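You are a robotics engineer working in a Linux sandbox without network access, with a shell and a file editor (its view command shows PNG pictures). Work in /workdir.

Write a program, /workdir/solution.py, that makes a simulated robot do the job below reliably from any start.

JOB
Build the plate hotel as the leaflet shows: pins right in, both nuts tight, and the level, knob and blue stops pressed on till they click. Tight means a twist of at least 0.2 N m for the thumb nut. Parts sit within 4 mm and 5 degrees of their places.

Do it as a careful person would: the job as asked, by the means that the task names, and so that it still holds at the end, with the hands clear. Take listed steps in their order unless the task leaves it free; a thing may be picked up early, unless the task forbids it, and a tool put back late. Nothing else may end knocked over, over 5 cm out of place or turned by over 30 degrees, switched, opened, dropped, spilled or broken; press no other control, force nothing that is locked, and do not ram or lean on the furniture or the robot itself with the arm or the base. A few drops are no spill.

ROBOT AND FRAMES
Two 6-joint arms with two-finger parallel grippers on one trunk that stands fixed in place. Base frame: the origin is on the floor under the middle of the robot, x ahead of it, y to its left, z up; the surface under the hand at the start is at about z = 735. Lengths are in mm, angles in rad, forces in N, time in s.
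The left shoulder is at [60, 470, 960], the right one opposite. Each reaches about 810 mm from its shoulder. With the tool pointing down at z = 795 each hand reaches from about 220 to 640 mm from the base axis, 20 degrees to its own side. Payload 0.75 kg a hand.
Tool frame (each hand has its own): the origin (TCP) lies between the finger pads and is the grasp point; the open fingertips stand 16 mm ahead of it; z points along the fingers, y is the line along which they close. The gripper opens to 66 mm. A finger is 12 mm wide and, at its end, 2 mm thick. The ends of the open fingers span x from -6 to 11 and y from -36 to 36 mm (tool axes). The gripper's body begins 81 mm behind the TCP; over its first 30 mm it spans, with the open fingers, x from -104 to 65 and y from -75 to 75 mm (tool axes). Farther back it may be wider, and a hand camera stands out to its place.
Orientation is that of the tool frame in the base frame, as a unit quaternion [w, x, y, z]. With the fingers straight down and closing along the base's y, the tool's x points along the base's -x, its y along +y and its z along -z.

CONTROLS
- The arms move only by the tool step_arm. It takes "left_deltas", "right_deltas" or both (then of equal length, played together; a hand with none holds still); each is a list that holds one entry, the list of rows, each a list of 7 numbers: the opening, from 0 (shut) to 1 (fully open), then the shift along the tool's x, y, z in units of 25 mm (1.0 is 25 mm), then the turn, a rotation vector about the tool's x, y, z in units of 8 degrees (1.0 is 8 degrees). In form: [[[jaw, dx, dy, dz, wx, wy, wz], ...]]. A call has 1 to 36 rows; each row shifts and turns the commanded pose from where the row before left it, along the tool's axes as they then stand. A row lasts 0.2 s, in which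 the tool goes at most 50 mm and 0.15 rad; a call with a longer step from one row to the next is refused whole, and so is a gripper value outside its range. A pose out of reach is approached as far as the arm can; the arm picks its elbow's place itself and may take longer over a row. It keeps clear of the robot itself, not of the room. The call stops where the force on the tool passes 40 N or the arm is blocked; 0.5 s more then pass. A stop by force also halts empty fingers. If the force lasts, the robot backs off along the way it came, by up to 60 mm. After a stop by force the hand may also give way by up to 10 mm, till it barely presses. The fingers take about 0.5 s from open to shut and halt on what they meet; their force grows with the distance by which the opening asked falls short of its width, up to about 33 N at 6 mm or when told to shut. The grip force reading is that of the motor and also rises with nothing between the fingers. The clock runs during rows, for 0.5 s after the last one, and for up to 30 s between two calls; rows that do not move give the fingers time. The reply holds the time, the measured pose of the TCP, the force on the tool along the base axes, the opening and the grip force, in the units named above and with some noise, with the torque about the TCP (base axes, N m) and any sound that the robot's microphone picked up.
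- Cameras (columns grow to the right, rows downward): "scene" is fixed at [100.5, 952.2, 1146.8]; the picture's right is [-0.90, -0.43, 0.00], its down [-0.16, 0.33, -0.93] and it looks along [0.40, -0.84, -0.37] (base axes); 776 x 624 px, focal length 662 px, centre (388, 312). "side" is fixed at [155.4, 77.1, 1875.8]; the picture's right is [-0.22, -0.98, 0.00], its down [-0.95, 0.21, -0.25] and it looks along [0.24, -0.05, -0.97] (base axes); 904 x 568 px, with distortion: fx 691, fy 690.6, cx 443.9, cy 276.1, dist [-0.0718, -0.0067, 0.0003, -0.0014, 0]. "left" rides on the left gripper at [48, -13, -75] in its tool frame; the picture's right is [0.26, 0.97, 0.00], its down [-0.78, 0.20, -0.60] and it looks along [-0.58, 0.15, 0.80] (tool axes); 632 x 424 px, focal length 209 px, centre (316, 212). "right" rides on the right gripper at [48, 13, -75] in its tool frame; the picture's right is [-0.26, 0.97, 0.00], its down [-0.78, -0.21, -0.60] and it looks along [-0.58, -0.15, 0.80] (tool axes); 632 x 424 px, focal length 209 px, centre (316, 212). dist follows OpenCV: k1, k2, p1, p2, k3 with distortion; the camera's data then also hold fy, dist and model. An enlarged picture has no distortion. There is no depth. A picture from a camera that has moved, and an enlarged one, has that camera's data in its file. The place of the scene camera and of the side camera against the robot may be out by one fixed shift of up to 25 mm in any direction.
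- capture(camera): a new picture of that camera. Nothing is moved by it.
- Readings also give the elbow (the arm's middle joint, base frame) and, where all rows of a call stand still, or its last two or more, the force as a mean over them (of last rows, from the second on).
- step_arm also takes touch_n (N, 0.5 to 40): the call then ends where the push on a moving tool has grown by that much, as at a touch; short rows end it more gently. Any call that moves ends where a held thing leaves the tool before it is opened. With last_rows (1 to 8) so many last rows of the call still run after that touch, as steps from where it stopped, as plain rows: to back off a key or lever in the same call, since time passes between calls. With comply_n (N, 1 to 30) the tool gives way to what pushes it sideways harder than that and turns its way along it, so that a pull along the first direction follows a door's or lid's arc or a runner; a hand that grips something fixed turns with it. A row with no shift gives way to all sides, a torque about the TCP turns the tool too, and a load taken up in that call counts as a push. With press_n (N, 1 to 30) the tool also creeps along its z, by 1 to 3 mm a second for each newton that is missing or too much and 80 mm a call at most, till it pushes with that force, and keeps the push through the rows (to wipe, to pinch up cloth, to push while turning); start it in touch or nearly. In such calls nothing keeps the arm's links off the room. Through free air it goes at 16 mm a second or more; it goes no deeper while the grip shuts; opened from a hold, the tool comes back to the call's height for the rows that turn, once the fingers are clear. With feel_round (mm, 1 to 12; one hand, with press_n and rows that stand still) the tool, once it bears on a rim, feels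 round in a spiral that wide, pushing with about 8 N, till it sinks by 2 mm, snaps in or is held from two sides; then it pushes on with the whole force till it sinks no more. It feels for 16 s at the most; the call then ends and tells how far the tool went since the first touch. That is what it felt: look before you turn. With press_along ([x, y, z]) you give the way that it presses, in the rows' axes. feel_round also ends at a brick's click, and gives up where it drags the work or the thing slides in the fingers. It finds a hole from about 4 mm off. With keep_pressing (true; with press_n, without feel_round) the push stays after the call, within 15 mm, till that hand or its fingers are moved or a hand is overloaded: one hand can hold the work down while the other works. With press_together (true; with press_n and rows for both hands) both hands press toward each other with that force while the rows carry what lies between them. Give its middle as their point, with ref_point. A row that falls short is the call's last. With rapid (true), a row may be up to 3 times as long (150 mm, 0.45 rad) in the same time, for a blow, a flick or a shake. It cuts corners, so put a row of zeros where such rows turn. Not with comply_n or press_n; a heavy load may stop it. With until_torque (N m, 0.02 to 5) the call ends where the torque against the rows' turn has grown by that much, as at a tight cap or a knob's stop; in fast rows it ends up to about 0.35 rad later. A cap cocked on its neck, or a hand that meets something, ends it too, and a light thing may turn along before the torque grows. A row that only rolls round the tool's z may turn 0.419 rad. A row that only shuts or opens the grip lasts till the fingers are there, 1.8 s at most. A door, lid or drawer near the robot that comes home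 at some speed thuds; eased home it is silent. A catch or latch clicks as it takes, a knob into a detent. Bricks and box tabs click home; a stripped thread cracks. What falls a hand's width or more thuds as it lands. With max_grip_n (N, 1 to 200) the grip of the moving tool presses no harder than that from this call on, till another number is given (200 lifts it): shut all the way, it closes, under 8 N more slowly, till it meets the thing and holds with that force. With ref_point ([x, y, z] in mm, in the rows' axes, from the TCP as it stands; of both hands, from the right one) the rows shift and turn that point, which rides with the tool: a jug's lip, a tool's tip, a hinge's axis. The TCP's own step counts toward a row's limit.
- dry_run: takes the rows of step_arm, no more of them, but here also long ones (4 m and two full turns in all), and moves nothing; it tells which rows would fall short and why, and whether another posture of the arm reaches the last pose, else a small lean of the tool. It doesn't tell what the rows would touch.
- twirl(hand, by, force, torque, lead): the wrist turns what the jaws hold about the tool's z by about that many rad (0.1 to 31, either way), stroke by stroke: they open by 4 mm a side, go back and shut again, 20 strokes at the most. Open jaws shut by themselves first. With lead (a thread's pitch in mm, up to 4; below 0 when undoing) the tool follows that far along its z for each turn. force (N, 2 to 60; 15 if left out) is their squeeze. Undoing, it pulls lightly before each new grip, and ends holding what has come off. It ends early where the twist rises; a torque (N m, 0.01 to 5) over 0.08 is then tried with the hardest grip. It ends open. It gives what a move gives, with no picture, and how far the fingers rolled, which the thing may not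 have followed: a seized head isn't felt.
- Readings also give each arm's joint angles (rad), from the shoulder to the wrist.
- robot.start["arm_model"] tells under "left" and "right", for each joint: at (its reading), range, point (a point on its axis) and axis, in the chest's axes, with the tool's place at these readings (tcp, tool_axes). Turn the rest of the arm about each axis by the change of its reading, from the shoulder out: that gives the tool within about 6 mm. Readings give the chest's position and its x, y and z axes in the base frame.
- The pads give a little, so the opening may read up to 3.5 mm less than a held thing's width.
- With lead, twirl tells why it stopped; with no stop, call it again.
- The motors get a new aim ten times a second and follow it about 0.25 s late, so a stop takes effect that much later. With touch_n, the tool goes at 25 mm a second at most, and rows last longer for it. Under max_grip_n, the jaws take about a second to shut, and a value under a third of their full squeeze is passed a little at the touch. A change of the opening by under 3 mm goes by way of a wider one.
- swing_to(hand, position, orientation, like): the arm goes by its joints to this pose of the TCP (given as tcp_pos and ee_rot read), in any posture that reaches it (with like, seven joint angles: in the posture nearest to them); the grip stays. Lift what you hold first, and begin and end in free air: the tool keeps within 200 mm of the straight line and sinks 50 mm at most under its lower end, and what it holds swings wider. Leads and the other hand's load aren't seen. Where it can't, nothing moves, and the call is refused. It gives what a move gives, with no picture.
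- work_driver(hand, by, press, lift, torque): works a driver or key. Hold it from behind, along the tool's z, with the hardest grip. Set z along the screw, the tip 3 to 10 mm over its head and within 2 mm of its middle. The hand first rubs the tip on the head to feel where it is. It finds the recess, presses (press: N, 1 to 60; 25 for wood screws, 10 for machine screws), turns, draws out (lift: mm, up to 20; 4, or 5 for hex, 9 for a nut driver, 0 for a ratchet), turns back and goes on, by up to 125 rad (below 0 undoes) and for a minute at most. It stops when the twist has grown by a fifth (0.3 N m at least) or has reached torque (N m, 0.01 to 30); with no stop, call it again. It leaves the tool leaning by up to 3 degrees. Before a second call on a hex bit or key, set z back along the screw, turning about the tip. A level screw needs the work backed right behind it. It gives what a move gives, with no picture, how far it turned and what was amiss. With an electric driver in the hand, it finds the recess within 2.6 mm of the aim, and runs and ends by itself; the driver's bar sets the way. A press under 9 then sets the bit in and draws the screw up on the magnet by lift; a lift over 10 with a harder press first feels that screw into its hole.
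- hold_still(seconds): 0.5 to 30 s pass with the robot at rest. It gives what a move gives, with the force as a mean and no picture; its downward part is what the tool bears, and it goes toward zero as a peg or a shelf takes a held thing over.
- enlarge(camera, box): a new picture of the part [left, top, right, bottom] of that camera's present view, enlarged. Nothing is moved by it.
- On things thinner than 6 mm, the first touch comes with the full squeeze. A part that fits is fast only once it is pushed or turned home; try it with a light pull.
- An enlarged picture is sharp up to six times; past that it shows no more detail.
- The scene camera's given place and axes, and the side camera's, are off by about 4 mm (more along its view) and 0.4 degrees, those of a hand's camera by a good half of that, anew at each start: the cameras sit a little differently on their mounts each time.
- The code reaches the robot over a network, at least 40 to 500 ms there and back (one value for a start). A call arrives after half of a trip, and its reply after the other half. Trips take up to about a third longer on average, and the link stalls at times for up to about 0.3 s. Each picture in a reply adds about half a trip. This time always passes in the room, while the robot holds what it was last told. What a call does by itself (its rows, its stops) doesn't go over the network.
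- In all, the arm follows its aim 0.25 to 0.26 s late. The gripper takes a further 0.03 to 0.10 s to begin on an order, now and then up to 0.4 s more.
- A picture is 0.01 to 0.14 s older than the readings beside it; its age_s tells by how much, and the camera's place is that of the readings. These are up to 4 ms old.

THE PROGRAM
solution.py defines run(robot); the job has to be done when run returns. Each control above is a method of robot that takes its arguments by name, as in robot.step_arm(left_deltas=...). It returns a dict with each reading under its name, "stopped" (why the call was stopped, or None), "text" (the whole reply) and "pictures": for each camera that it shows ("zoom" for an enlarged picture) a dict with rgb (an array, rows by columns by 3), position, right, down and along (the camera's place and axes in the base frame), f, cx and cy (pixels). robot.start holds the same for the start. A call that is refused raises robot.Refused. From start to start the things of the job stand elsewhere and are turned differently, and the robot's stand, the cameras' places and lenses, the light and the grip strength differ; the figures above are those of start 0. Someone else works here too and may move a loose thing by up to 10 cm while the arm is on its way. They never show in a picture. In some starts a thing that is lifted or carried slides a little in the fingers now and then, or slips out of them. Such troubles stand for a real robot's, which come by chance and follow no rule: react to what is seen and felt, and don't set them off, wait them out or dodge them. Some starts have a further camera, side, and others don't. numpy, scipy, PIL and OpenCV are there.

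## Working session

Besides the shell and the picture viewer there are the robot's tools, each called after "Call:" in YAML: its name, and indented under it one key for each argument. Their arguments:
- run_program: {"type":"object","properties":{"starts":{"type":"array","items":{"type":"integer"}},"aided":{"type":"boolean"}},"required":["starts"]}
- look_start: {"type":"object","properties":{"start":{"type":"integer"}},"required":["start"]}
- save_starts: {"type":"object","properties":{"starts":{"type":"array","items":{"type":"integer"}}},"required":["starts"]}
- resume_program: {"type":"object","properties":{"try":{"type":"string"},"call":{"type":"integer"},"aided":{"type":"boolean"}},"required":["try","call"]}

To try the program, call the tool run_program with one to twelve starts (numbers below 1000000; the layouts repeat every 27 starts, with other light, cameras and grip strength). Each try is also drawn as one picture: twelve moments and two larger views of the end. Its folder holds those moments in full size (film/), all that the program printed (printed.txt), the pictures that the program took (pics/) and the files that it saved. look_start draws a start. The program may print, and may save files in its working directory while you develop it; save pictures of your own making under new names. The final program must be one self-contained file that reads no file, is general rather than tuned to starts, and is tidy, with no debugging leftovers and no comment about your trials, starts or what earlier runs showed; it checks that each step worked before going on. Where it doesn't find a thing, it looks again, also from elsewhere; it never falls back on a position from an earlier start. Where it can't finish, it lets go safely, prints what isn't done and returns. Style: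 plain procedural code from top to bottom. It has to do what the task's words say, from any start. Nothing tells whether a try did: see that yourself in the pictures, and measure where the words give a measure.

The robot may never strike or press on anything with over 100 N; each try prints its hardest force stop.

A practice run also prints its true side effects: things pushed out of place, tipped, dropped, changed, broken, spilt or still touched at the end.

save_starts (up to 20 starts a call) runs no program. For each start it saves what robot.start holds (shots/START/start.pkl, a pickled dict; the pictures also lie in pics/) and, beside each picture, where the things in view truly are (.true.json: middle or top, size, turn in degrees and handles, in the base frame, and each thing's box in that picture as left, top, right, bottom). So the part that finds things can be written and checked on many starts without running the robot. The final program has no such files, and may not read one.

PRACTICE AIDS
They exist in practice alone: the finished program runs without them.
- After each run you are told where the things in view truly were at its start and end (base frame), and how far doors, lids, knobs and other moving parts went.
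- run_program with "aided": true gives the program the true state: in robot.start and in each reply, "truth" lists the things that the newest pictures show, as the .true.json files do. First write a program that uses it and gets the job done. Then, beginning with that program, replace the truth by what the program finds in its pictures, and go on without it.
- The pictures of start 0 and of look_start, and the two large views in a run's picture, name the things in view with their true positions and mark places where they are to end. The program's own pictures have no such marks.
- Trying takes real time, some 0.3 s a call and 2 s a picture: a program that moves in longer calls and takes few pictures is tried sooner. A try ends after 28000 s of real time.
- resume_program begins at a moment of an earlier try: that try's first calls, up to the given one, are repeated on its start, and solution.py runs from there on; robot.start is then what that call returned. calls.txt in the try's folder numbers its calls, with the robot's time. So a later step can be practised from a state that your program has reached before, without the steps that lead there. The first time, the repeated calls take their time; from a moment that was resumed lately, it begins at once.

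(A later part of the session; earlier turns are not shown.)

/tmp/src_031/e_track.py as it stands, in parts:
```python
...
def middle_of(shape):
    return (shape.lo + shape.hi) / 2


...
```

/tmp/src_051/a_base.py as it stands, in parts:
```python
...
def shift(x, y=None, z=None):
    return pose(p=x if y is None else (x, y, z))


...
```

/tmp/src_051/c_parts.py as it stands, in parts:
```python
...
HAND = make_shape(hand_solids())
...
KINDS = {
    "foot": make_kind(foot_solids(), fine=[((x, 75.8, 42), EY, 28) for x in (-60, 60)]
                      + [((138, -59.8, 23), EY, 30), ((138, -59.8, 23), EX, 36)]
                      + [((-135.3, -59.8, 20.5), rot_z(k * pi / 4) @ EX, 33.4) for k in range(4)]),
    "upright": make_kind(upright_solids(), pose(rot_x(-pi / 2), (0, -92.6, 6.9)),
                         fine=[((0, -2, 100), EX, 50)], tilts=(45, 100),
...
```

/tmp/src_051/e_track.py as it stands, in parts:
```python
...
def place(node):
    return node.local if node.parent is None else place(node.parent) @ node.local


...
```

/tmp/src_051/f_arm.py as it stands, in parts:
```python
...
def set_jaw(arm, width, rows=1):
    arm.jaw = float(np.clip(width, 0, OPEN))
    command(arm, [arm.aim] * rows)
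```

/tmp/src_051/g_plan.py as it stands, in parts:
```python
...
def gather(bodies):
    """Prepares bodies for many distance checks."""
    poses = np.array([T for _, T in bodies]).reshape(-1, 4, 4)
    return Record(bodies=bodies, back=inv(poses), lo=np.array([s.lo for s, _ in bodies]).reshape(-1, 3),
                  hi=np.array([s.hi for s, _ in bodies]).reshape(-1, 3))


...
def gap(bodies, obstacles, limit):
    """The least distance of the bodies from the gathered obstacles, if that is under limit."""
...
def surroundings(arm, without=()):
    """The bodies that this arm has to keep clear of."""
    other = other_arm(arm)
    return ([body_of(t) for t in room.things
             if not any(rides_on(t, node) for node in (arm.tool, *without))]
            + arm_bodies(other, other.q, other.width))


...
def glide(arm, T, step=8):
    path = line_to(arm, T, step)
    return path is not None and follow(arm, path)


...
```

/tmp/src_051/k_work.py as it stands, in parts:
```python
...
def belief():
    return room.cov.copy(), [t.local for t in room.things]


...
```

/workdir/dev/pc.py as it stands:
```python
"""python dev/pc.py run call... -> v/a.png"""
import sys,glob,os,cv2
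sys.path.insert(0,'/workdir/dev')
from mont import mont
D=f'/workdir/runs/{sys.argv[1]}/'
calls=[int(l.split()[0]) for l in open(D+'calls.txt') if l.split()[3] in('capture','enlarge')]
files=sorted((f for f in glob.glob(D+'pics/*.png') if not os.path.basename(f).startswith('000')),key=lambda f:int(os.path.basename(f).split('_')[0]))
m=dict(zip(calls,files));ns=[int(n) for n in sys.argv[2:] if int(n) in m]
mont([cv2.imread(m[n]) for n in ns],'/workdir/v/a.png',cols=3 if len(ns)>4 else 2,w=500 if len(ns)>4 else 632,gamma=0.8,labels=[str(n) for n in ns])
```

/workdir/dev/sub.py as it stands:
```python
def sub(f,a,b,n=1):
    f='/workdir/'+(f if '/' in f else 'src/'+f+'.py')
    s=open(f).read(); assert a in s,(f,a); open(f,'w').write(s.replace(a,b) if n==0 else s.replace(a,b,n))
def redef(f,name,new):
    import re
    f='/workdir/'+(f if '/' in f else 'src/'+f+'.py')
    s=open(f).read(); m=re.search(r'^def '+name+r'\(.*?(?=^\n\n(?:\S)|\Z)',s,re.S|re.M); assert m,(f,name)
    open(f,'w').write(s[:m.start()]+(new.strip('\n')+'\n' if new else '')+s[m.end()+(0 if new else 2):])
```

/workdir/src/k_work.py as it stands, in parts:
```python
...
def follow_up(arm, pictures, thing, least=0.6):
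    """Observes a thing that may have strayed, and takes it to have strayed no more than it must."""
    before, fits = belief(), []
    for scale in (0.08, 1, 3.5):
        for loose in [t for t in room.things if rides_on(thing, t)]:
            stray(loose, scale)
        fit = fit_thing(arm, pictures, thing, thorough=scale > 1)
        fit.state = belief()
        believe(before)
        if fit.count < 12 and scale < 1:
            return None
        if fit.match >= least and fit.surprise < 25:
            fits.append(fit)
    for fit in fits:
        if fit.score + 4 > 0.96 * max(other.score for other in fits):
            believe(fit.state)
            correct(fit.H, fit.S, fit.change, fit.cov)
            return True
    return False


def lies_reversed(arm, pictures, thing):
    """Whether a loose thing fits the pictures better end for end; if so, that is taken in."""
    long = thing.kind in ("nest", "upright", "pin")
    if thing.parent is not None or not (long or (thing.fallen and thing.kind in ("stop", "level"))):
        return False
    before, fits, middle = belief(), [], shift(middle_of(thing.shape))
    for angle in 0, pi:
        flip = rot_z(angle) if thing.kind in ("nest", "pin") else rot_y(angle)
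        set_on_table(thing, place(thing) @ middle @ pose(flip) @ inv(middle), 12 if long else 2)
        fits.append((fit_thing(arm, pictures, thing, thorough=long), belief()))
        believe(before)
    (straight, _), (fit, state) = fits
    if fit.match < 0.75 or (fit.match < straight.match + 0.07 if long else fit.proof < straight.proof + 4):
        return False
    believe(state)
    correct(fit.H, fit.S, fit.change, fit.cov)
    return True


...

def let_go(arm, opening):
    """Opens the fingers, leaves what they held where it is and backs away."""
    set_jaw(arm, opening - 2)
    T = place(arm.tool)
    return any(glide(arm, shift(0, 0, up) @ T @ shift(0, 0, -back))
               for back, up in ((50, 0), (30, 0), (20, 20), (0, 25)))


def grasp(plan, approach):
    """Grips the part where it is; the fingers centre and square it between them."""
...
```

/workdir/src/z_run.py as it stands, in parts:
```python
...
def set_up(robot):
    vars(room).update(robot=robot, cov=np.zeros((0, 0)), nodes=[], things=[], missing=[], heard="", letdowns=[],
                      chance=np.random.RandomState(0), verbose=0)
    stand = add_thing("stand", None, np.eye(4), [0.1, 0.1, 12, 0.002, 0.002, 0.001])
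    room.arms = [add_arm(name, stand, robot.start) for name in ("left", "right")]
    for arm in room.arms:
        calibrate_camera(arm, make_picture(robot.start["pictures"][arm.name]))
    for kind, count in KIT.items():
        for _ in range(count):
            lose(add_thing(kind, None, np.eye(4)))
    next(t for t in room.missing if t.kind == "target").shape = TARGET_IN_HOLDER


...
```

```bash
cd /workdir; grep -nE "pin" runs/051_start134/log.txt | grep -E "see|PLAN|FOUND" | cut -c1-190 | head -40; cat src/i_find.py
```

```text
107:[96 174]  PLAN pin@[261. 155.] left -> [416. 483. 743.] | pick lean 15 az -176 cam top c 0.1+0.0 | put lean 15 az -79 cam top c 0.0+0.0 | total 0.1 0.4s
110:[100 186]     see pin True moved [ 1.3  0.5 -0.9] 0.2 n 113 0.96/102/5 0.94/101/3 0.94/101/3
116:[106 192]    see pin True moved [0.5 0.1 0.3] 0.2 n 85 0.93/95/1 0.93/95/0 0.92/96/1
120:[109 198]    see pin True moved [-0.   0.   0.1] 0.1 n 85 0.96/95/0 0.96/96/0 0.96/96/0
126:[116 207]     see pin True moved [ 0.1 -0.2 -0.8] 0.4 n 113 0.91/100/2 0.91/100/2 0.91/100/2
130:[116 207]  PLAN pin@[417. 481.] left -> [469.  77. 769.] | pick lean 38 az 101 cam top c 0.3+0.1 | put lean 38 az -1 cam top c 0.1+0.9 | total 1.6 0.1s
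132:[119 214]     see pin True moved [-1.  -0.2 -1.4] 0.1 n 110 0.97/108/4 0.97/108/4 0.97/108/4
140:[127 223]    see pin True moved [-0.  -0.1  0.9] 0.4 n 85 0.95/96/4 0.95/96/4 1.00/91/1
144:[130 229]    see pin True moved [ 0.1 -0.  -0.1] 0.2 n 85 0.95/101/1 0.98/102/1 1.00/103/1
147:[133 232]     see pin True moved [ 0.  -0.  -0.1] 0.2 n 85 0.91/97/1 0.96/101/1 0.98/100/1
154:[140 239]     see pin True moved [ 0.1 -0.  -0. ] 0.2 n 85 0.95/98/1 0.95/98/1 0.95/98/0
157:[143 241]     see pin True moved [ 0. -0. -0.] 0.2 n 85 0.95/100/1 0.98/100/1 0.99/101/0
163:[149 247]     see pin True moved [ 0.  -0.  -0.1] 0.1 n 78 0.94/91/1 0.94/92/1 0.95/93/0
168:[154 254]      see pin True moved [-0.3  0.1  0.3] 2.4 n 32 0.91/61/2 0.88/70/2 0.92/78/2
174:[158 258]     see pin True moved [-0.2 -0.  -1.8] 1.8 n 76 0.89/85/12 0.92/90/12 0.97/89/2
179:[158 258]  PLAN pin@[ 208. -138.] right -> [ 430. -467.  743.] | pick lean 15 az 178 cam low c 0.1+0.9 | put lean 15 az 108 cam low c 0.0+0.0 | total 1.0 0.2s
182:[162 268]     see pin True moved [-0.9 -0.3 -1.7] 0.3 n 108 0.66/89/8 0.66/88/7 0.66/88/7
188:[168 275]    see pin False moved [-0.  0.  0.] 0.0 n 72 0.56/68/11 0.54/69/4 0.56/70/1
190:[171 277]    see pin False moved [ 0. -0.  0.] 0.0 n 72 0.57/69/10 0.54/69/4 0.55/70/1
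195:[177 289]     see pin True moved [ 1.8  0.1 -1. ] 0.4 n 114 0.66/86/6 0.66/86/5 0.61/86/5
201:[177 289]  PLAN pin@[ 207. -138.] right -> [ 303. -310.  743.] | pick lean 23 az 179 cam top c 0.3+1.4 | put lean 23 az -147 cam top c 0.0+0.3 | total 2.0 0.2s
203:[180 293]     see pin True moved [ 0.4  0.  -0.1] 0.3 n 113 0.67/84/2 0.67/83/2 0.67/84/2
209:[186 300]    see pin False moved [-0. -0.  0.] 0.0 n 90 0.57/67/4 0.57/67/1 0.57/68/0
211:[189 302]    see pin False moved [-0.  0.  0.] 0.0 n 90 0.57/67/4 0.57/67/1 0.57/67/0
216:[195 310]     see pin True moved [ 0.1  0.6 -0.4] 0.3 n 114 0.66/87/2 0.67/88/2 0.66/87/2
222:[195 310]  PLAN pin@[ 207. -137.] right -> [ 643. -385.  743.] | pick lean 15 az 180 cam low c 0.3+1.6 | put lean 15 az 46 cam low c 0.0+0.0 | total 1.9 0.1s
224:[198 317]     see pin True moved [-2.1 -0.   0.4] 0.6 n 108 0.66/88/6 0.66/89/4 0.66/89/2
230:[204 324]    see pin False moved [ 0.  0. -0.] 0.0 n 72 0.56/68/16 0.55/68/3 0.55/68/0
232:[207 325]    see pin False moved [ 0. -0. -0.] 0.0 n 72 0.56/68/16 0.55/68/3 0.55/68/0
237:[213 337]     see pin True moved [ 1.1  0.4 -0.7] 0.4 n 101 0.62/87/3 0.62/88/2 0.62/88/2
243:[213 337]  PLAN pin@[ 207. -135.] right -> [ 429. -412.  743.] | pick lean 23 az -180 cam top c 0.4+1.7 | put lean 23 az 84 cam top c 0.1+0.0 | total 2.2 0.2s
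245:[216 340]     see pin True moved [-0.  -0.3  0.2] 0.3 n 113 0.67/84/1 0.67/84/1 0.67/84/1
251:[222 347]    see pin False moved [-0.  0.  0.] 0.0 n 90 0.57/66/5 0.57/67/2 0.56/66/0
253:[225 349]    see pin False moved [ 0. -0. -0.] 0.0 n 90 0.57/67/5 0.57/67/2 0.56/66/0
258:[231 358]     see pin True moved [-0.7  0.2 -1. ] 0.2 n 101 0.62/88/3 0.62/88/3 0.62/88/3
264:[231 358]  PLAN pin@[ 206. -137.] right -> [ 450. -351.  743.] | pick lean 9 az -174 cam low c 0.0+2.3 | put lean 8 az 79 cam low c 0.0+0.0 | total 2.3 0.2s
266:[234 365]     see pin True moved [-1.7 -0.2 -0.9] 0.5 n 110 0.65/89/8 0.65/89/6 0.65/89/5
272:[240 372]    see pin False moved [ 0. -0. -0.] 0.0 n 78 0.47/61/13 0.55/63/5 0.52/67/2
274:[243 374]    see pin False moved [-0.  0.  0.] 0.0 n 78 0.50/62/13 0.56/63/4 0.51/66/2
279:[249 386]     see pin True moved [ 0.3  1.1 -0.9] 0.4 n 101 0.61/86/4 0.61/86/4 0.62/87/3
# ---------------------------------------------------------------- finding things on the table

KIT = {"foot": 1, "leaflet": 1, "nest": 4, "upright": 2, "bar": 1, "target": 1,
       "knob": 1, "level": 1, "pin": 2, "stop": 4, "post": 1, "nut": 2}
COLOURS = {"knob": "red", "level": "green", "pin": "yellow", "stop": "blue", "post": "dark", "nut": "dark"}
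SEARCH = {"foot": ((0, 2 * pi), [0]), "leaflet": ((-2, -1.1), [0]), "bar": ((0, pi), [0]),
          **dict.fromkeys(("nest", "upright"), ((0, pi), [0, pi])),
          "pin": ((0, pi), [a + b for a in (0, pi) for b in (0, 0.4, -0.4)]),
          **dict.fromkeys(("post", "target"), ((0, pi), [0, 0.5, -0.5]))}
WHOLE_TABLE = 530, 0, 750


def table_points(arm, uv, height=TABLE):
    """Where the rays through these pixels meet a level plane; far away for those that miss it."""
    camera = place(arm.camera)
    rays = np.c_[(uv - arm.lens.centre) / arm.lens.f, np.ones(len(uv))] @ camera[:3, :3].T
    return camera[:3, 3] + rays * (camera[2, 3] - height) / np.maximum(-rays[:, 2:], 0.05)


def ground_under(points):
    """The height of the table, or of the foot's plate, below each of these points."""
    on_plate = [(np.abs(apply(inv(place(foot)), points)[:, :2]) < (165, 100)).all(1) for foot in things_of("foot")]
    return TABLE + 14 * sum(on_plate, np.zeros(len(points)))


def colour_classes(tone, bench):
    """How well each pixel fits each class of colour, judged against the blue of the table."""
    red, green, blue = np.moveaxis(tone, 2, 0)
    light, warm, fresh = (red + green + blue) / 3, red - blue, green - (red + blue) / 2
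    bluish = bench & (warm < np.percentile(warm[bench], 12) + 0.07)
    warm, fresh = warm - np.median(warm[bluish]), fresh - np.median(fresh[bluish])
    plain = (bench & (np.abs(warm) < 0.07)).astype(np.float32)
    total, weight = [cv2.blur(m, (121, 121)) for m in (plain * light, plain)]
    usual = np.median(light[bluish])
    local = (total + 0.02 * usual) / (weight + 0.02)
    table = ramp(np.abs(warm), 0.17, 0.09) * ramp(light - local, 0.3, 0.15) * ramp(light - local, -0.9, -0.6)
    return dict(table=table, solid=1 - table, blue=ramp(warm, -0.1, -0.3),
                dark=ramp(light - np.maximum(local, usual), -0.25, -0.55) * ramp(warm, 0, 0.12) * ramp(warm, 0.8, 0.6),
                red=ramp(warm, 0.5, 0.8) * ramp(fresh, -0.08, -0.2),
                green=ramp(warm, 0.15, 0.35) * ramp(fresh - 0.5 * warm, -0.17, -0.08) * ramp(fresh, 0.04, 0.12),
                yellow=ramp(warm, 0.4, 0.65) * ramp(fresh, -0.06, 0.04) * ramp(fresh - 0.5 * warm, -0.08, -0.17))


def ground_in_view(arm, height):
    """Masks of the camera's view: where the ground of this height could show, and which of that is the bench."""
    camera, size = place(arm.camera), tuple(int(v) for v in arm.lens.size)
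    uv = np.stack(np.meshgrid(np.arange(1.5, size[0], 4), np.arange(1.5, size[1], 4)), -1)
    points = table_points(arm, uv.reshape(-1, 2), height)
    free = unhidden(apply(inv(camera), points + 2 * EZ), blockers_for(arm, None, camera))
    free &= ground_under(points) == height
    bench = free & (np.abs(points[:, :2] - (530, 0)) < (360, 620)).all(1)
    return [cv2.resize(m.reshape(uv.shape[:2]).astype(np.uint8), size) for m in (free, bench)]


def edge_map(picture):
    slope = norm([cv2.Sobel(picture.tone, -1, dx, 1 - dx, scale=1 / 8) for dx in (0, 1)], axis=(0, 3))
    return cv2.dilate(ramp(slope, 0.02, 0.06), np.ones((5, 5)))


def colour_maps(arm, pictures):
    """The classes of colour and the edges over the camera's whole view.

    "free" marks where the table could show, and "bare" where it or the foot's plate should show no edge.
    """
    (free, bench), (plate, _) = ground_in_view(arm, TABLE), ground_in_view(arm, TABLE + 14)
    bare = cv2.erode(free, np.ones((5, 5))) | cv2.erode(plate, np.ones((5, 5)))
    maps = {"free": np.zeros(free.shape, np.float32)}
    for picture in pictures:
        scale = arm.lens.f / picture.f
        M = np.c_[np.eye(2) * scale, arm.lens.centre - picture.centre * scale]
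        tone, edge = [cv2.warpAffine(image, M, free.shape[::-1], flags=cv2.INTER_NEAREST)
                      for image in (picture.tone, edge_map(picture))]
        shown = tone[..., 0] > 0
        if bench[shown].sum() > 500:
            for name, image in dict(colour_classes(tone, shown & (bench > 0)), edge=edge, free=free, bare=bare).items():
                maps.setdefault(name, 0 * maps["free"])[shown] = image[shown]
    return maps


def probes_of(thing, rest):
    """Pairs of a colour and points of a resting thing that show it: first inside it, then beside it."""
    kind, shape, back = thing.kind, thing.shape, inv(rest)
    large = kind in ("foot", "leaflet")
    margin, top = (7, 70) if large else (5, np.inf)
    points = np.random.RandomState(0).uniform(shape.lo - 2 * margin, shape.hi + 2 * margin, (20000, 3))
    depth, feet = depth_outside(shape, points), apply(back, apply(rest, points) * (1, 1, 0))
    covered = sight_blocked(shape, apply(back, 1e4 * EZ), feet, 0.8 * margin).any(1)
    rim = np.minimum(points - shape.lo, shape.hi - points)[:, shape.hi - shape.lo > 100].min(1, initial=99)
    points = apply(rest, points)
    low = (points[:, 2] > 0) & (points[:, 2] < top)
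    inside = points[(depth < -1) & low & ((rim > 5) & (rim < 16) if large else True)]
    beside = points[(depth > margin) & (depth < 1.5 * margin) & low & ~covered]
    probes = [(COLOURS.get(kind, "solid"), inside[:40]), ("table", beside[:40])]
    return probes + [("dark", points[(depth < 0) & (points[:, 2] > 22)][:24])] * (kind == "foot")


def map_values(arm, image, points):
    """The image's values at rows of points in the room; zero outside it."""
    uv = project(arm.lens, apply(inv(place(arm.camera)), points))
    return read_pixels(image, uv, cv2.INTER_NEAREST, cv2.BORDER_CONSTANT)


def likely_spots(arm, maps, probes, turns, near, count):
    """The places and turns on the table where the probes best fit the colours; near is (x, y, radius)."""
    colour, inside = probes[0]
    size = norm(inside[:, :2], axis=1).max()
    step = np.clip(size / 20, 2.5, 7)
    grid = np.stack(np.meshgrid(*[np.arange(c - near[2], c + near[2], step) for c in near[:2]], [TABLE]), -1)
    grid = grid.reshape(-1, 3)
    grid[:, 2] = ground_under(grid)
    nearby = cv2.dilate(maps[colour] * maps["free"], np.ones((9, 9) if size > 60 else (1, 1)))
    grid = grid[(np.abs(grid[:, :2] - (530, 0)) < (360, 720)).all(1)
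                & (map_values(arm, nearby, grid[:, None] + np.percentile(inside[:, 2], 25) * EZ)[:, 0] > 0.4)]
    if not len(grid):
        return []
    turns = np.arange(*turns, np.clip(2.2 * step / size, 0.07, 0.4))
    scores = np.ones((len(turns), len(grid)))
    for colour, points in probes:
        image = (maps[colour] - 0.6) * maps["free"]
        scores *= [1 + map_values(arm, image, grid[:, None] + points @ rot_z(a).T).mean(1) / 0.6 for a in turns]
    found = []
    while len(found) < count and scores.max() > 1.25:
        a, k = np.unravel_index(scores.argmax(), scores.shape)
        found.append(pose(rot_z(turns[a]), grid[k]))
        scores[:, norm(grid - grid[k], axis=1) < 20 + size / 3] = 0
    return found


def set_on_table(thing, T, doubt):
    """Believes the thing to rest at T, give or take doubt in mm and a hundredth of that in rad.

    One that has fallen may be propped up.
    """
    thing.parent, thing.local = None, T
    propped = [size_of(thing.shape) / 20, 0.08, 0.08] if thing.fallen else [0.3, 0.003, 0.003]
    level = [5, 0.04, 0.04] if thing.kind == "leaflet" else propped
    loosen(thing, spread_at(upright_frame(thing), [doubt, doubt, *level, doubt / 100]), 0)


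def may_clash(thing, other):
    """Whether the thing cannot be where the other is believed to be. One that falls knocks smaller ones away."""
    knocked = thing.fallen and other.parent is None and size_of(other.shape) < size_of(thing.shape) / 2
    return not (knocked or other.kind in ("unseen", "stand") or (thing.kind, other.kind) == ("target", "holder"))


def rate_guess(arm, pictures, maps, thing, spot, rest, probes):
    """Fits the thing as resting near the spot; the fit's merit is zero if it is not there."""
    kind, shape = thing.kind, thing.shape
    set_on_table(thing, spot @ rest, 30)
    fit = fit_thing(arm, pictures, thing, np.clip(norm(shape.hi) / 20, 3, 10))
    if thing.fallen and is_long(thing) and fit.match > 0.38:
        fit = fit_thing(arm, pictures, thing, thorough=True)
    fit.guess, T = thing.local, thing.local @ twist_pose(fit.change)
    inside, beside = [apply(T @ inv(rest), points)[None] for _, points in probes[:2]]
    shown = map_values(arm, maps["free"], np.hstack([inside, inside, beside])).mean()
    filled = map_values(arm, maps[probes[0][0]], inside).mean()
    others = gather([body_of(t) for t in room.things if may_clash(thing, t)])
    least = 0.4 if thing.fallen else {"foot": 0.6, "leaflet": 0.6, "nest": 0.75, "upright": 0.75}.get(kind, 0.88)
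    sound = (fit.match > 0.72 and fit.count > 15 and fit.surprise < 30 and shown > least
             and gap([(shape, T)], others, 0) > -4)
    if thing.fallen:
        sunk = ground_under([apply(T, middle_of(shape))])[0] - TABLE - height_of([(shape, T)])
        fit.merit = (sound and filled > 0.25 and fit.weakest > 0.3) * fit.proof * (1 - min(abs(sunk), 15) / 60)
    else:
        fit.merit = (sound and filled > 0.45 * shown) * fit.match ** 2 * fit.score
    if room.verbose: print('   ',kind, spot[:3, 3], round(yaw_of(spot), 2), rest[2,:3].round(1), 'match',round(fit.match, 2), fit.count, round(fit.score), round(fit.proof,1), 'sur',round(fit.surprise, 1),'shown', round(shown, 2),'filled',round(filled,2),'weakest',round(fit.weakest,2),sound)
    return fit


def resting_guesses(arm, pictures, maps, thing, near):
    """Yields the best fit of the thing, as it is laid out on the table, for each likely spot."""
    rest = KINDS[thing.kind].rest
    probes = probes_of(thing, rest)
    turns, flips = SEARCH.get(thing.kind, ((0, 0.01), [0]))
    for spot in likely_spots(arm, maps, probes, turns, near, 3):
        yield max((rate_guess(arm, pictures, maps, thing, spot @ pose(rot_z(a)), rest, probes) for a in flips),
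                  key=lambda fit: fit.merit)


def propped_poses(kind):
    """The poses of a long part that has one end up on something."""
    lengthwise = np.eye(3)[np.argmax(kind.shape.hi - kind.shape.lo)]
    turns = [T[:3, :3] for T in [kind.rest] + kind.falls if abs(T[2, :3] @ lengthwise) < 0.5]
    return [laid_down(kind.shape, turn(tilt * np.cross(R @ lengthwise, EZ)) @ R)
            for R in turns for tilt in (-0.5, -0.25, 0.25, 0.5)]


def fallen_guesses(arm, pictures, maps, thing, near):
    """Yields the fits of the thing in all ways that it may have fallen, the best first."""
    kind, maps = KINDS[thing.kind], dict(maps, free=maps["bare"])
    yield from guesses_at(arm, pictures, maps, thing, near, [kind.rest] + kind.falls)
    if is_long(thing) and near is not WHOLE_TABLE:
        yield from guesses_at(arm, pictures, maps, thing, near, propped_poses(kind))


def guesses_at(arm, pictures, maps, thing, near, rests):
    kind, fits = KINDS[thing.kind], []
    for rest in rests:
        edges = facing_edges(thing.shape, apply(inv(rest), 1e4 * EZ))
        outline = apply(rest, edges[edges[:, 13] > 0, :3])
        probes = [probes_of(thing, rest)[0], ("edge", outline[np.linspace(0, len(outline) - 1, 60).astype(int)])]
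        flips = 2 if np.ptp(outline) > 100 else 1 if len(kind.turns) == 24 and abs(rest[2, 2]) > 0.9 else 8
        for spot in likely_spots(arm, maps, probes, (0, 2 * pi if flips > 1 else 0.01), near, 8 if flips == 2 else 3):
            fits += [rate_guess(arm, pictures, maps, thing, spot @ pose(rot_z(2 * pi * k / flips)), rest, probes)
                     for k in range(flips)]
    return sorted(fits, key=lambda fit: -fit.merit)


def find_in_view(arm, pictures, thing, near=WHOLE_TABLE):
    """Looks for a missing thing in these pictures."""
    maps = colour_maps(arm, pictures)
    guesses = fallen_guesses if thing.fallen else resting_guesses
    for fit in guesses(arm, pictures, maps, thing, near) if "table" in maps else ():
        if fit.merit > 0:
            set_on_table(thing, fit.guess, 30)
            correct(fit.H, fit.S, fit.change, fit.cov)
            room.missing.remove(thing)
            room.things.append(thing)
            return True
    return False


def lose(thing):
    thing.built = False
    room.things.remove(thing)
    room.missing.append(thing)


def make_sure(arm, thing):
    """Finds a fallen thing anew from close by. False if it was a mistake, or is out of sight and off the bench."""
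    middle, size = centre_of(thing), size_of(thing.shape)
    if thing.fallen and any(go_and_view(arm, middle, distance + 0.7 * size, (30, 45, 60), thing=thing)
                            for distance in (110, 200)):
        pictures = look_over(arm, apply(place(thing), skin_of(thing.shape)), 15 + size / 6)
        lose(thing)
        find_in_view(arm, pictures, thing, (*middle[:2], 20 + size / 2))
    elif thing.fallen and norm(np.clip(middle[:2], *room.bench) - middle[:2]) > 60:
        lose(thing)
    return thing in room.things


def study(arm, near=WHOLE_TABLE):
    """Follows up the known things in the camera's view and looks for the missing ones."""
    pictures = shoot_clear_half(arm)
    for thing in sorted(room.things, key=lambda t: -norm(t.shape.hi)):
        if thing.kind in KIT and thing.kind != "leaflet":
            observe(arm, pictures, thing)
    found = []
    for kind in KIT:
        found += itertools.takewhile(lambda thing: find_in_view(arm, pictures, thing, near),
                                     [t for t in room.missing if t.kind == kind])
    for thing in found:
        make_sure(arm, thing)


SURVEY = [((480, 130), 430, (0, 15, 30), 0), ((330, 280), 420, (0, 15), 0), ((660, 280), 400, (0, 15, 30), 0),
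          ((470, 60), 300, (45,), 1), ((470, 60), 300, (45,), -1)]
SECOND_LOOKS = [((x, y), 330, (0, 15, 30), quarter) for quarter in (0, 2)
                for x, y in ((700, 480), (300, 480), (500, 450), (290, 80), (720, 100), (520, 200))]


def scan(arm, views, needed=None):
    """Studies the table from these views on the arm's side, all of them or while needed() holds."""
    for (x, y), distance, leans, quarter in views:
        if needed is None or needed():
            across = rot_z(arm.side * quarter * pi / 2) @ EY
            if go_and_view(arm, (x, -arm.side * y, TABLE), distance, leans, across):
                study(arm)


def look_for(kinds):
    """Searches the table for the missing things of these kinds."""
    def needed():
        return any(t.kind in kinds for t in room.missing)
    for views, arm in itertools.product((SECOND_LOOKS[:6], SURVEY[:3] + SECOND_LOOKS[6:]), room.arms[::-1]):
        if needed():
            park(other_arm(arm))
            scan(arm, views, needed)
    return not needed()


def survey():
    """Finds the kit and, from seeing it in many postures, the arms' offsets."""
    unseen = add_thing("unseen", None, np.eye(4))
    for arm in room.arms:
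        park(other_arm(arm))
        scan(arm, SURVEY)
    look_for(KIT)
    room.things.remove(unseen)
    mark_bench()


def mark_bench():
    """Takes the ground that the kit covers as safe to put things on."""
    points = np.vstack([apply(place(t), skin_of(t.shape)) for t in room.things if t.kind in KIT] + [[450, 0, 0]])
    room.bench = points[:, :2].min(0), points[:, :2].max(0)
```

```bash
cd /workdir; python dev/pc.py 051_start134 181 182 187 188; bash dev/sh.sh 051_start134 280 330 | cut -c1-170 | grep -E "see|PLAN|FOUND|TAKE"; cat src/d_fit.py
```

```text
284 see pin True [-0 -0.2 0.9] 0.2 n 84 0.98/87/2 0.95/88/1 0.96/88/0
284 TAKE True
288 see pin True [-0 0 -0.1] 0.1 n 66 0.97/88/1 0.97/88/0 0.96/90/1
288 see foot True [0.8 -0.8 0.5] 0.2 n 338 0.94/349/1 0.94/349/1 0.94/349/0
291 see pin True [-0 0 -0.1] 0.1 n 66 0.94/82/1 0.92/82/1 0.94/84/0
291 see foot True [-0.2 -0.4 0.2] 0.1 n 356 0.93/363/1 0.94/364/0 0.94/364/0
298 see pin True [0 0.1 -0.5] 0.9 n 57 0.88/73/1 0.92/88/1 0.93/90/1
298 see foot True [-0 0.4 0.2] 0.1 n 365 0.95/362/2 0.96/364/2 0.94/363/1
303 see pin True [-0 0 -0.2] 0.1 n 30 0.97/64/1 0.97/65/0 0.98/67/0
303 see foot True [-0 -0.3 0 ] 0.1 n 263 0.98/282/1 0.98/281/1 0.98/283/0
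307 see pin True [-0.1 0 -1.6] 1.3 n 76 0.99/87/7 0.96/87/7 0.97/86/2
307 PLAN bar@[243 29] left -> [453 282 735] | pick lean 8 az -171 cam low c 0.0+0.0 | put lean 8 az -20 cam low c 0.0+0.0 | total 1.0 1.1s
311 see bar True [0.7 0.4 -0.6] 0.1 n 192 1.00/216/1 1.00/216/1 1.00/216/1
318 see bar True [-0 0 0.3] 0.2 n 142 0.95/165/1 0.94/165/0 0.31/78/2
318 TAKE True
321 see bar True [-0 -0 0.1] 0.1 n 142 0.97/175/0 0.97/175/0 0.96/173/0
330 see bar True [0.1 -0 0.2] 0.8 n 192 0.98/217/1 0.98/217/0 0.98/217/0
330 PLAN bar@[457 280] left -> [482 17 935] | pick lean 30 az 71 cam low c 0.2+0.0 | put lean 30 az -90 cam low c 0.0+0.0 | total 2.0 0.4s
# ---------------------------------------------------------------- fitting shapes to pictures
# Poses here are in the camera's frame: x right, y down, z along the view.

def make_picture(raw):
    rgb = np.asarray(raw["rgb"])[..., :3]
    tone = np.log(cv2.GaussianBlur(rgb.astype(np.float32), (0, 0), 0.7) + 25)
    return Record(rgb=rgb, tone=tone, f=float(raw["f"]), size=np.array(rgb.shape[1::-1]),
                  centre=np.array([raw["cx"], raw["cy"]]) - 0.5,
                  pose=pose(Rotation.from_matrix(np.array([raw["right"], raw["down"], raw["along"]]).T)
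                            .as_matrix(), raw["position"]))


def project(picture, points):
    return points[..., :2] / np.maximum(points[..., 2:], 1e-3) * picture.f + picture.centre


def in_picture(picture, points, margin=4):
    uv = project(picture, points)
    return (points[..., 2] > 20) & (uv > margin).all(-1) & (uv < picture.size - 1 - margin).all(-1)


def read_pixels(image, uv, blending=cv2.INTER_LINEAR, border=cv2.BORDER_REPLICATE):
    rows = uv.reshape(len(uv), -1, 2).astype(np.float32)
    found = [cv2.remap(image, rows[k:k + 30000], None, blending, borderMode=border) for k in range(0, len(rows), 30000)]
    return np.vstack(found).reshape(uv.shape[:-1] + image.shape[2:])


def unhidden(points, blockers):
    """Which camera-frame points no blocker (shape, pose, margin) hides."""
    free = np.ones(len(points), bool)
    for shape, T, margin in blockers:
        back = inv(T)
        eye, local = back[:3, 3], apply(back, points)
        rate = np.where(np.abs(local - eye) < 1e-6, 1e-6, local - eye)
        t = np.sort([(shape.lo - 2 * margin - eye) / rate, (shape.hi + 2 * margin - eye) / rate], axis=0)
        near = free & (np.maximum(t[0].max(1), 0) < np.minimum(t[1].min(1), 1))
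        if near.any():
            free[near] = ~sight_blocked(shape, eye, local[near], margin).any(1)
    return free


def edges_in_view(pictures, bodies, T, blockers, spacing=3.5):
    """The visible edge samples of bodies [(shape, pose in T's frame)].

    Rows of [point, tangent, sort, index of the sharpest picture of it]. The sort is 1 for
    an outline, 2 for a hole or a printed line and else 0.
    """
    rows = []
    for i, (shape, B) in enumerate(bodies):
        eye = inv(T @ B)[:3, 3]
        S = facing_edges(shape, eye)
        X = apply(T @ B, S[:, :3])
        which, scale = np.full(len(S), -1), np.zeros(len(S))
        for k in np.argsort([p.f for p in pictures]):
            seen = in_picture(pictures[k], X)
            which[seen], scale[seen] = k, pictures[k].f / X[seen, 2]
        keep = np.arange(len(S)) * 0.618034 % 1 < 2 * scale / spacing
        if keep.any():
            S, X, which = S[keep], X[keep], which[keep]
            own = sight_blocked(shape, eye, S[:, :3])
            keep = ~(own & (S[:, 12:13] != np.arange(own.shape[1]))).any(1)
            others = [(s, T @ C, -0.2) for j, (s, C) in enumerate(bodies) if j != i]
            keep[keep] = unhidden(X[keep], list(blockers) + others)
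            sort = np.where(S[:, 12] < own.shape[1], S[:, 13], 2)
            rows.append(np.c_[apply(B, S[:, :3]), S[:, 3:6] @ B[:3, :3].T, sort, which][keep])
    return np.vstack(rows + [np.zeros((0, 8))])


def edge_geometry(picture, S, T):
    """Pixel, normal and the normal's rate of change with a twist of T, for each sample."""
    X, D = apply(T, S[:, :3]), S[:, 3:6] @ T[:3, :3].T
    tangent = D[:, :2] - X[:, :2] * D[:, 2:] / X[:, 2:]
    usable = norm(tangent, axis=1) > 0.25
    normal = unit(tangent) @ [[0, 1], [-1, 0]]
    slope = np.c_[normal, -(normal * X[:, :2]).sum(1) / X[:, 2]] * picture.f / X[:, 2:] @ T[:3, :3]
    return project(picture, X), normal, np.c_[slope, np.cross(S[:, :3], slope)], usable


def edge_peaks(picture, uv, normal, reach):
    """Where along each normal the picture has an edge, and how distinct it is (0 to 1)."""
    across = np.arange(-reach - 2, reach + 3.0)
    tangent = normal @ [[0, 1], [-1, 0]]
    grid = (uv[:, None, None] + across[None, :, None, None] * normal[:, None, None]
            + np.array([-1.5, 0, 1.5])[None, None, :, None] * tangent[:, None, None])
    tone = read_pixels(picture.tone, grid)
    mean = tone.mean(2)
    step = norm(mean[:, 2:] - mean[:, :-2], axis=2) / 2
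    skew = norm(tone[:, 1:-1, 2] - tone[:, 1:-1, 0], axis=2) / 3
    left, mid, right = step[:, :-2], step[:, 1:-1], step[:, 2:]
    peak = (mid >= left) & (mid > right) & (skew[:, 1:-1] < 0.5 * mid + 0.004)
    offset = across[2:-2] + 0.5 * (left - right) / np.minimum(left - 2 * mid + right, -1e-6) * peak
    strength = np.maximum(mid - 0.015, 0)
    return offset, peak * strength / (strength + 0.06)


def edge_equations(pictures, S, T, width):
    """Soft matches of the samples to picture edges about width pixels off."""
    J, miss, weight = np.zeros((len(S), 6)), np.zeros(len(S)), np.zeros(len(S))
    usable = np.zeros(len(S), bool)
    for k, picture in enumerate(pictures):
        mine = S[:, 7] == k
        if mine.any():
            uv, normal, J[mine], usable[mine] = edge_geometry(picture, S[mine], T)
            offset, strength = edge_peaks(picture, uv, normal, int(2.5 * width + 1))
            belief = strength * np.exp(-0.5 * (offset / width) ** 2)
            total = belief.sum(1)
            miss[mine] = (belief * offset).sum(1) / (total + 1e-9)
            weight[mine] = total / (total + 0.25) * usable[mine]
    return J, miss, weight, usable


def slide_to_fit(pictures, shape, T, blockers, spread):
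    """T slid to where most of the shape's edges meet those in the pictures.

    It slides along its own axes, and along the twist by which the covariance spread moves it most.
    """
    S = edges_in_view(pictures, [(shape, np.eye(4))], T, blockers, 2.5)
    S = S[::len(S) // 150 + 1]
    if len(S) < 8:
        return T
    J = edge_equations(pictures, S, T, 1)[0]
    rates, twists = np.linalg.eig(spread @ J.T @ J / len(S))
    loosest = twists[:, rates.real.argmax()].real
    loosest = loosest / np.percentile(np.abs(J @ loosest), 80)
    reaches = np.clip(np.sqrt(np.diag(spread)), 12, 30)
    moves = [shift(axis * d) for axis, reach in zip(np.eye(3), reaches) for d in np.arange(-reach, reach, 0.6)]
    moves += [screw_pose(loosest * d) for d in np.arange(-45, 45, 1.2)]
    rows = np.vstack([np.c_[apply(M, S[:, :3]), S[:, 3:6] @ M[:3, :3].T, S[:, 6:]] for M in moves])
    return T @ moves[edge_equations(pictures, rows, T, 1)[2].reshape(len(moves), -1).sum(1).argmax()]


def fit_pose(pictures, bodies, T, spread, blockers=(), widths=(6, 4, 3, 2, 1.4, 1), prior=None):
    """Moves T so that the bodies' edges meet those in the pictures.

    spread gives the prior's deviations for a twist of T (or its covariance). Returns the
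    pose, its covariance, the count of outline samples, the share of them that was matched (in all,
    and in the weakest direction), a score for the edges found, and a proof that also counts
    those not found against it.
    """
    prior = T if prior is None else prior
    spread = np.asarray(spread, float)
    belief = inv(spread if spread.ndim == 2 else np.diag(spread ** 2))
    result = Record(pose=T, cov=inv(belief), match=0.0, weakest=0.0, count=0, score=0.0, proof=0.0)
    for stage, width in enumerate(widths):
        if stage % 2 == 0:
            S = edges_in_view(pictures, bodies, T, blockers)
            if len(S) < 8:
                return result
        for _ in range(3):
            J, miss, weight, usable = edge_equations(pictures, S, T, width)
            w = weight / (1.5 * max(width, 1)) ** 2
            info = (J.T * w) @ J + belief
            step = np.linalg.solve(info, J.T @ (w * miss) - belief @ twist_of(inv(prior) @ T))
            T = T @ twist_pose(step)
            if np.abs(J @ step).mean() < 0.05 * width:
                break
    outline = usable & (S[:, 6] == 1)
    normals = unit(J[outline, :3] @ T[:2, :3].T)
    shares = np.linalg.eigvals(inv(normals.T @ normals + np.eye(2)) @ (normals.T * (weight[outline] > 0.4)) @ normals)
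    return Record(pose=T, cov=inv(info), count=int(outline.sum()), score=float(weight.sum()), weakest=shares.real.min(),
                  proof=float(weight.sum() - 0.25 * (usable & (S[:, 6] > 0)).sum()),
                  match=float((weight[outline] > 0.4).mean()) if outline.any() else 0.0)
```

View /workdir/v/a.png

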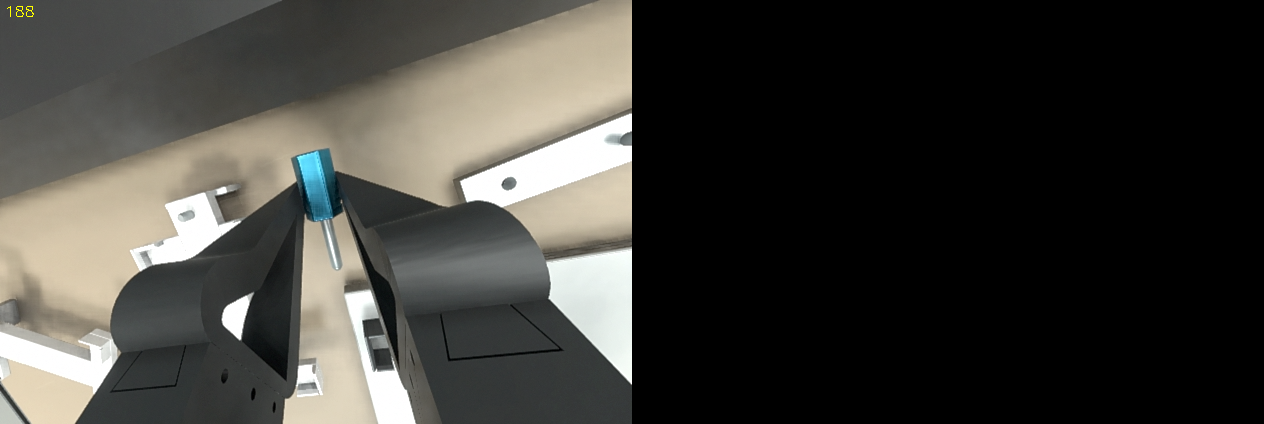

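```bash
cd /workdir; cat > /tmp/e.py <<'E'
exec(open('/workdir/dev/sub.py').read())
sub('k_work','''    before, fits, middle = belief(), [], shift(middle_of(thing.shape))
''','''    before, fits = belief(), []
    middle = shift(inv(KINDS[thing.kind].rest)[:3, 3] if long else middle_of(thing.shape))
''')
redef('k_work','let_go','''
def let_go(arm, opening):
    """Opens the fingers, leaves what they held where it is and backs away, if it can to where the hand is clear."""
    set_jaw(arm, opening - 2)
    T, obstacles = place(arm.tool), gather(surroundings(arm))
    ends = [shift(-nearer, 0, up) @ T @ shift(0, 0, -back)
            for back, nearer, up in ((50, 0, 0), (50, 15, 0), (30, 0, 0), (20, 0, 20), (0, 0, 25))]
    return any(glide(arm, end) for end in sorted(ends, key=lambda end: gap([(HAND, end)], obstacles, 5) < 5))
''')
s=open('/workdir/src/i_find.py').read()
line=[l for l in s.split('\n') if 'room.verbose' in l][0]
open('/workdir/dev/verbose_line.txt','w').write(line+'\n')
sub('i_find',line+'\n','')
sub('z_run',', verbose=0','')
E
python /tmp/e.py; grep -n verbose src/* dev/harness.py; awk 'length>120{print FILENAME": "FNR": "length}' src/*; cat dev/build.py dev/mk.sh; cat src/e_track.py src/l_nut.py
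```

```text
src/c_parts.py: 139: 124
src/c_parts.py: 142: 124
src/g_plan.py: 134: 122
src/j_grip.py: 10: 124
src/j_grip.py: 161: 122
src/j_grip.py: 272: 122
import sys,glob
def source(): return '\n\n\n'.join(open(f).read().strip('\n') for f in sorted(glob.glob('/workdir/src/*.py')))+'\n'
if __name__=='__main__':
    s=source()
    for f in sys.argv[1:]: s+='\n\n'+open(f).read()
    open('/workdir/solution.py','w').write(s);compile(s,'solution.py','exec');print(len(s.split('\n')),'lines')
#!/bin/bash
# usage: dev/mk.sh [checkpoint.pkl] [extra python text]
cd /workdir
echo "RESUME=$( [ -n "$1" ] && echo "'/workdir/runs/$1'" || echo None )" > /tmp/cfg.py
echo "$2" >> /tmp/cfg.py
python dev/build.py dev/harness.py /tmp/cfg.py
# ---------------------------------------------------------------- where everything is
# Arms, cameras and things are nodes of a tree; each has a pose in its parent. One Kalman
# filter holds the errors of all these poses, six for a node. An arm's are its joint offsets.

room = Record()


def adjoint(T):
    A = np.kron(np.eye(2), T[:3, :3])
    A[:3, 3:] = np.cross(T[:3, 3], T[:3, :3].T).T
    return A


def spread_at(frame, spread):
    """The covariance of a twist whose deviations are given in another frame of the same body."""
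    A = adjoint(frame) * spread
    return A @ A.T


def add_node(parent, local, spread, **more):
    count = len(room.cov)
    node = Record(slot=slice(count, count + 6), parent=parent, local=local, basis=np.eye(6), offsets=None)
    vars(node).update(more)
    room.cov = np.pad(room.cov, (0, 6))
    room.cov[node.slot, node.slot] = np.diag(np.square(spread))
    room.nodes.append(node)
    return node


def place(node):
    return node.local if node.parent is None else place(node.parent) @ node.local


def rates(node):
    """How the node's twist, in its own frame, depends on the filter's errors."""
    if node is None:
        return np.zeros((6, len(room.cov)))
    J = adjoint(inv(node.local)) @ rates(node.parent)
    J[:, node.slot] += node.basis
    return J


def relative(node, base):
    """The node's pose as seen from base, and the rates of that pose."""
    Z = place(node) if base is None else inv(place(base)) @ place(node)
    return Z, rates(node) - adjoint(inv(Z)) @ rates(base)


def correct(H, S, change, cov):
    """Takes in that the quantity with rates H and covariance S changed and now has this covariance."""
    gain = room.cov @ H.T @ inv(S)
    errors = gain @ change
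    room.cov = room.cov - gain @ (S - cov) @ gain.T
    room.cov = (room.cov + room.cov.T) / 2
    for node in room.nodes:
        if node.offsets is None:
            node.local = node.local @ twist_pose(errors[node.slot])
        else:
            node.offsets = node.offsets + errors[node.slot]
            node.local = tool_pose(node, node.q + node.offsets)


def measure(node, base, Z, noise):
    """Takes in that the node stands at Z in base, give or take the covariance noise."""
    believed, H = relative(node, base)
    S = H @ room.cov @ H.T + noise
    correct(H, S, twist_of(inv(believed) @ Z), np.zeros((6, 6)))


def loosen(node, noise, kept=1.0):
    """Lets the node's own pose stray by the covariance noise; kept is the share that it remembers."""
    room.cov[node.slot] *= kept
    room.cov[:, node.slot] *= kept
    room.cov[node.slot, node.slot] += noise


def hand_over(node, parent):
    """From now on the node rides with this parent."""
    local, H = relative(node, parent)
    A = np.eye(len(room.cov))
    A[node.slot] = H
    room.cov = A @ room.cov @ A.T
    node.parent, node.local = parent, local


def add_thing(kind, parent, local, spread=(0,) * 6):
    thing = add_node(parent, local, spread, kind=kind, shape=KINDS[kind].shape, built=False, fast=False,
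                     fallen=False, home=None, seat=None)
    room.things.append(thing)
    return thing


def body_of(thing):
    return thing.shape, place(thing)


def centre_of(thing):
    return apply(place(thing), middle_of(thing.shape))


def is_long(thing):
    return size_of(thing.shape) > 150


def upright_frame(thing):
    """The frame at the thing's middle that has the room's axes, in the thing's own frame."""
    return pose(place(thing)[:3, :3].T, middle_of(thing.shape))


def things_of(kind, built=False):
    return [t for t in room.things if t.kind == kind and t.built == built]


def rides_on(thing, node):
    return thing is not None and (thing is node or rides_on(thing.parent, node))
# ---------------------------------------------------------------- screwing a nut down
# The hand cannot reach the studs from straight above. It leans, and swings round the stud in strokes.

NUT_DOWN, NUT_WIDTH, PITCH, TIGHT = 195.2, 26, 1.0, 0.27


def stroke_for(arm, stud, grip, obstacles):
    """The longest run of clockwise turns of this grip about the stud that the arm can swing through."""
    best, run, last = [], [], None
    for angle in -np.arange(80) * radians(7.5):
        q = joints_for(arm, stud @ pose(rot_z(angle)) @ grip)
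        if q is not None:
            bodies = arm_bodies(arm, q, NUT_WIDTH + SPARE)
            if awkwardness(q) > 0.45 or gap(bodies[2:4], obstacles, 12) < 12 or gap(bodies[:2], obstacles, 1) < 1:
                q = None
        if q is None or (run and np.abs(q - last).max() > 0.3):
            run = []
        if q is not None:
            run, last = run + [angle], q
        best = max(best, run[:20], key=len)
    return best


def plan_stroke(nut):
    """The arm, the grip and the turns that give the longest stroke."""
    stud = place(nut.parent) @ shift(0, 0, NUT_DOWN)
    obstacles = all_but([nut])
    return max((Record(arm=arm, grip=grip, turns=stroke_for(arm, stud, grip, obstacles))
                for arm in room.arms for grip, _ in grips_of("nut") if lean_of(grip) < radians(48)),
               key=lambda stroke: len(stroke.turns) - lean_of(stroke.grip))


def swing(stroke, nut, turns, lower=0):
    """The joint angles for these turns of the grip about the stud; the last step is slowed."""
    stud = place(nut.parent) @ shift(0, 0, nut.local[2, 3] - lower)
    turns = [*turns[:-1], *np.interp([0.55, 0.85, 1], [0, 1], turns[-2:])]
    path = [joints_for(stroke.arm, stud @ pose(rot_z(angle)) @ stroke.grip) for angle in turns]
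    return [q for q in path if q is not None] or [stroke.arm.q]


def height_of_nut(arm, nut):
    """Looks at the nut. Returns how far it stands above the tie bar, or None if it is not on the stud."""
    pictures = look_over(arm, [centre_of(nut)], 35)
    loosen(nut, np.diag([0, 0, 0.4, 0, 0, 0]))
    seen = [follow_up(arm, pictures, thing) for thing in (things_of("bar", True)[0], nut.parent, nut)]
    return nut.local[2, 3] - NUT_DOWN if seen[2] else None


def screw_down(nut):
    """Turns the nut till it sits on the bar and twice in a row resists with the tight torque.

    Till its thread has well caught, the nut is borne down on so that it cannot ride off the stud.
    """
    stroke = plan_stroke(nut)
    arm, turns, stalls, height = stroke.arm, stroke.turns, 0, None
    park(other_arm(arm))
    arm.jaw = NUT_WIDTH + SPARE
    if len(turns) < 5 or not (travel(arm, swing(stroke, nut, turns[1::-1], -22)[-1])):
        return False
    height_of_nut(arm, nut)
    glide(arm, true_pose(arm, swing(stroke, nut, turns[1::-1])[-1]))
    for count in range(int(16 * pi / PITCH / (turns[0] - turns[-1])) + 15):
        if count % 3 == 0 or stalls or height is None:
            height = height_of_nut(arm, nut)
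        steer(arm, true_pose(arm, swing(stroke, nut, turns[1::-1])[-1]), PAD, 2.5, 2)
        set_jaw(arm, 0)
        before, gripped = place(arm.tool), holds(arm, NUT_WIDTH)
        steps = np.arange(turns[0], turns[-1], -0.04)[1:25] if stalls else turns[1:]
        lower = 5 if nut.local[2, 3] > NUT_DOWN + 4.5 else 1.5
        free = not gripped or bear_on(arm, swing(stroke, nut, steps, lower), until_torque=TIGHT)
        turned = norm(turn_vector(inv(before) @ place(arm.tool)))
        nut.local[2, 3] = max(NUT_DOWN, nut.local[2, 3] - PITCH * turned / (2 * pi))
        stalls = 0 if free else stalls + 1
        set_jaw(arm, NUT_WIDTH + SPARE)
        if not gripped or (stalls > 1 and height is not None and height < 1.8) or stalls > 5:
            break
        back = [angle for angle in turns[::-1] if turns[0] - angle < turned - 0.05]
        follow(arm, swing(stroke, nut, [turns[0] - turned] + back + turns[:1] * (not back)))
    let_go(arm, NUT_WIDTH + SPARE)
    nut.fast = gripped and 1 < stalls <= 5
    if not (gripped or look_at(arm, nut)):
        look_again(arm, nut)
```

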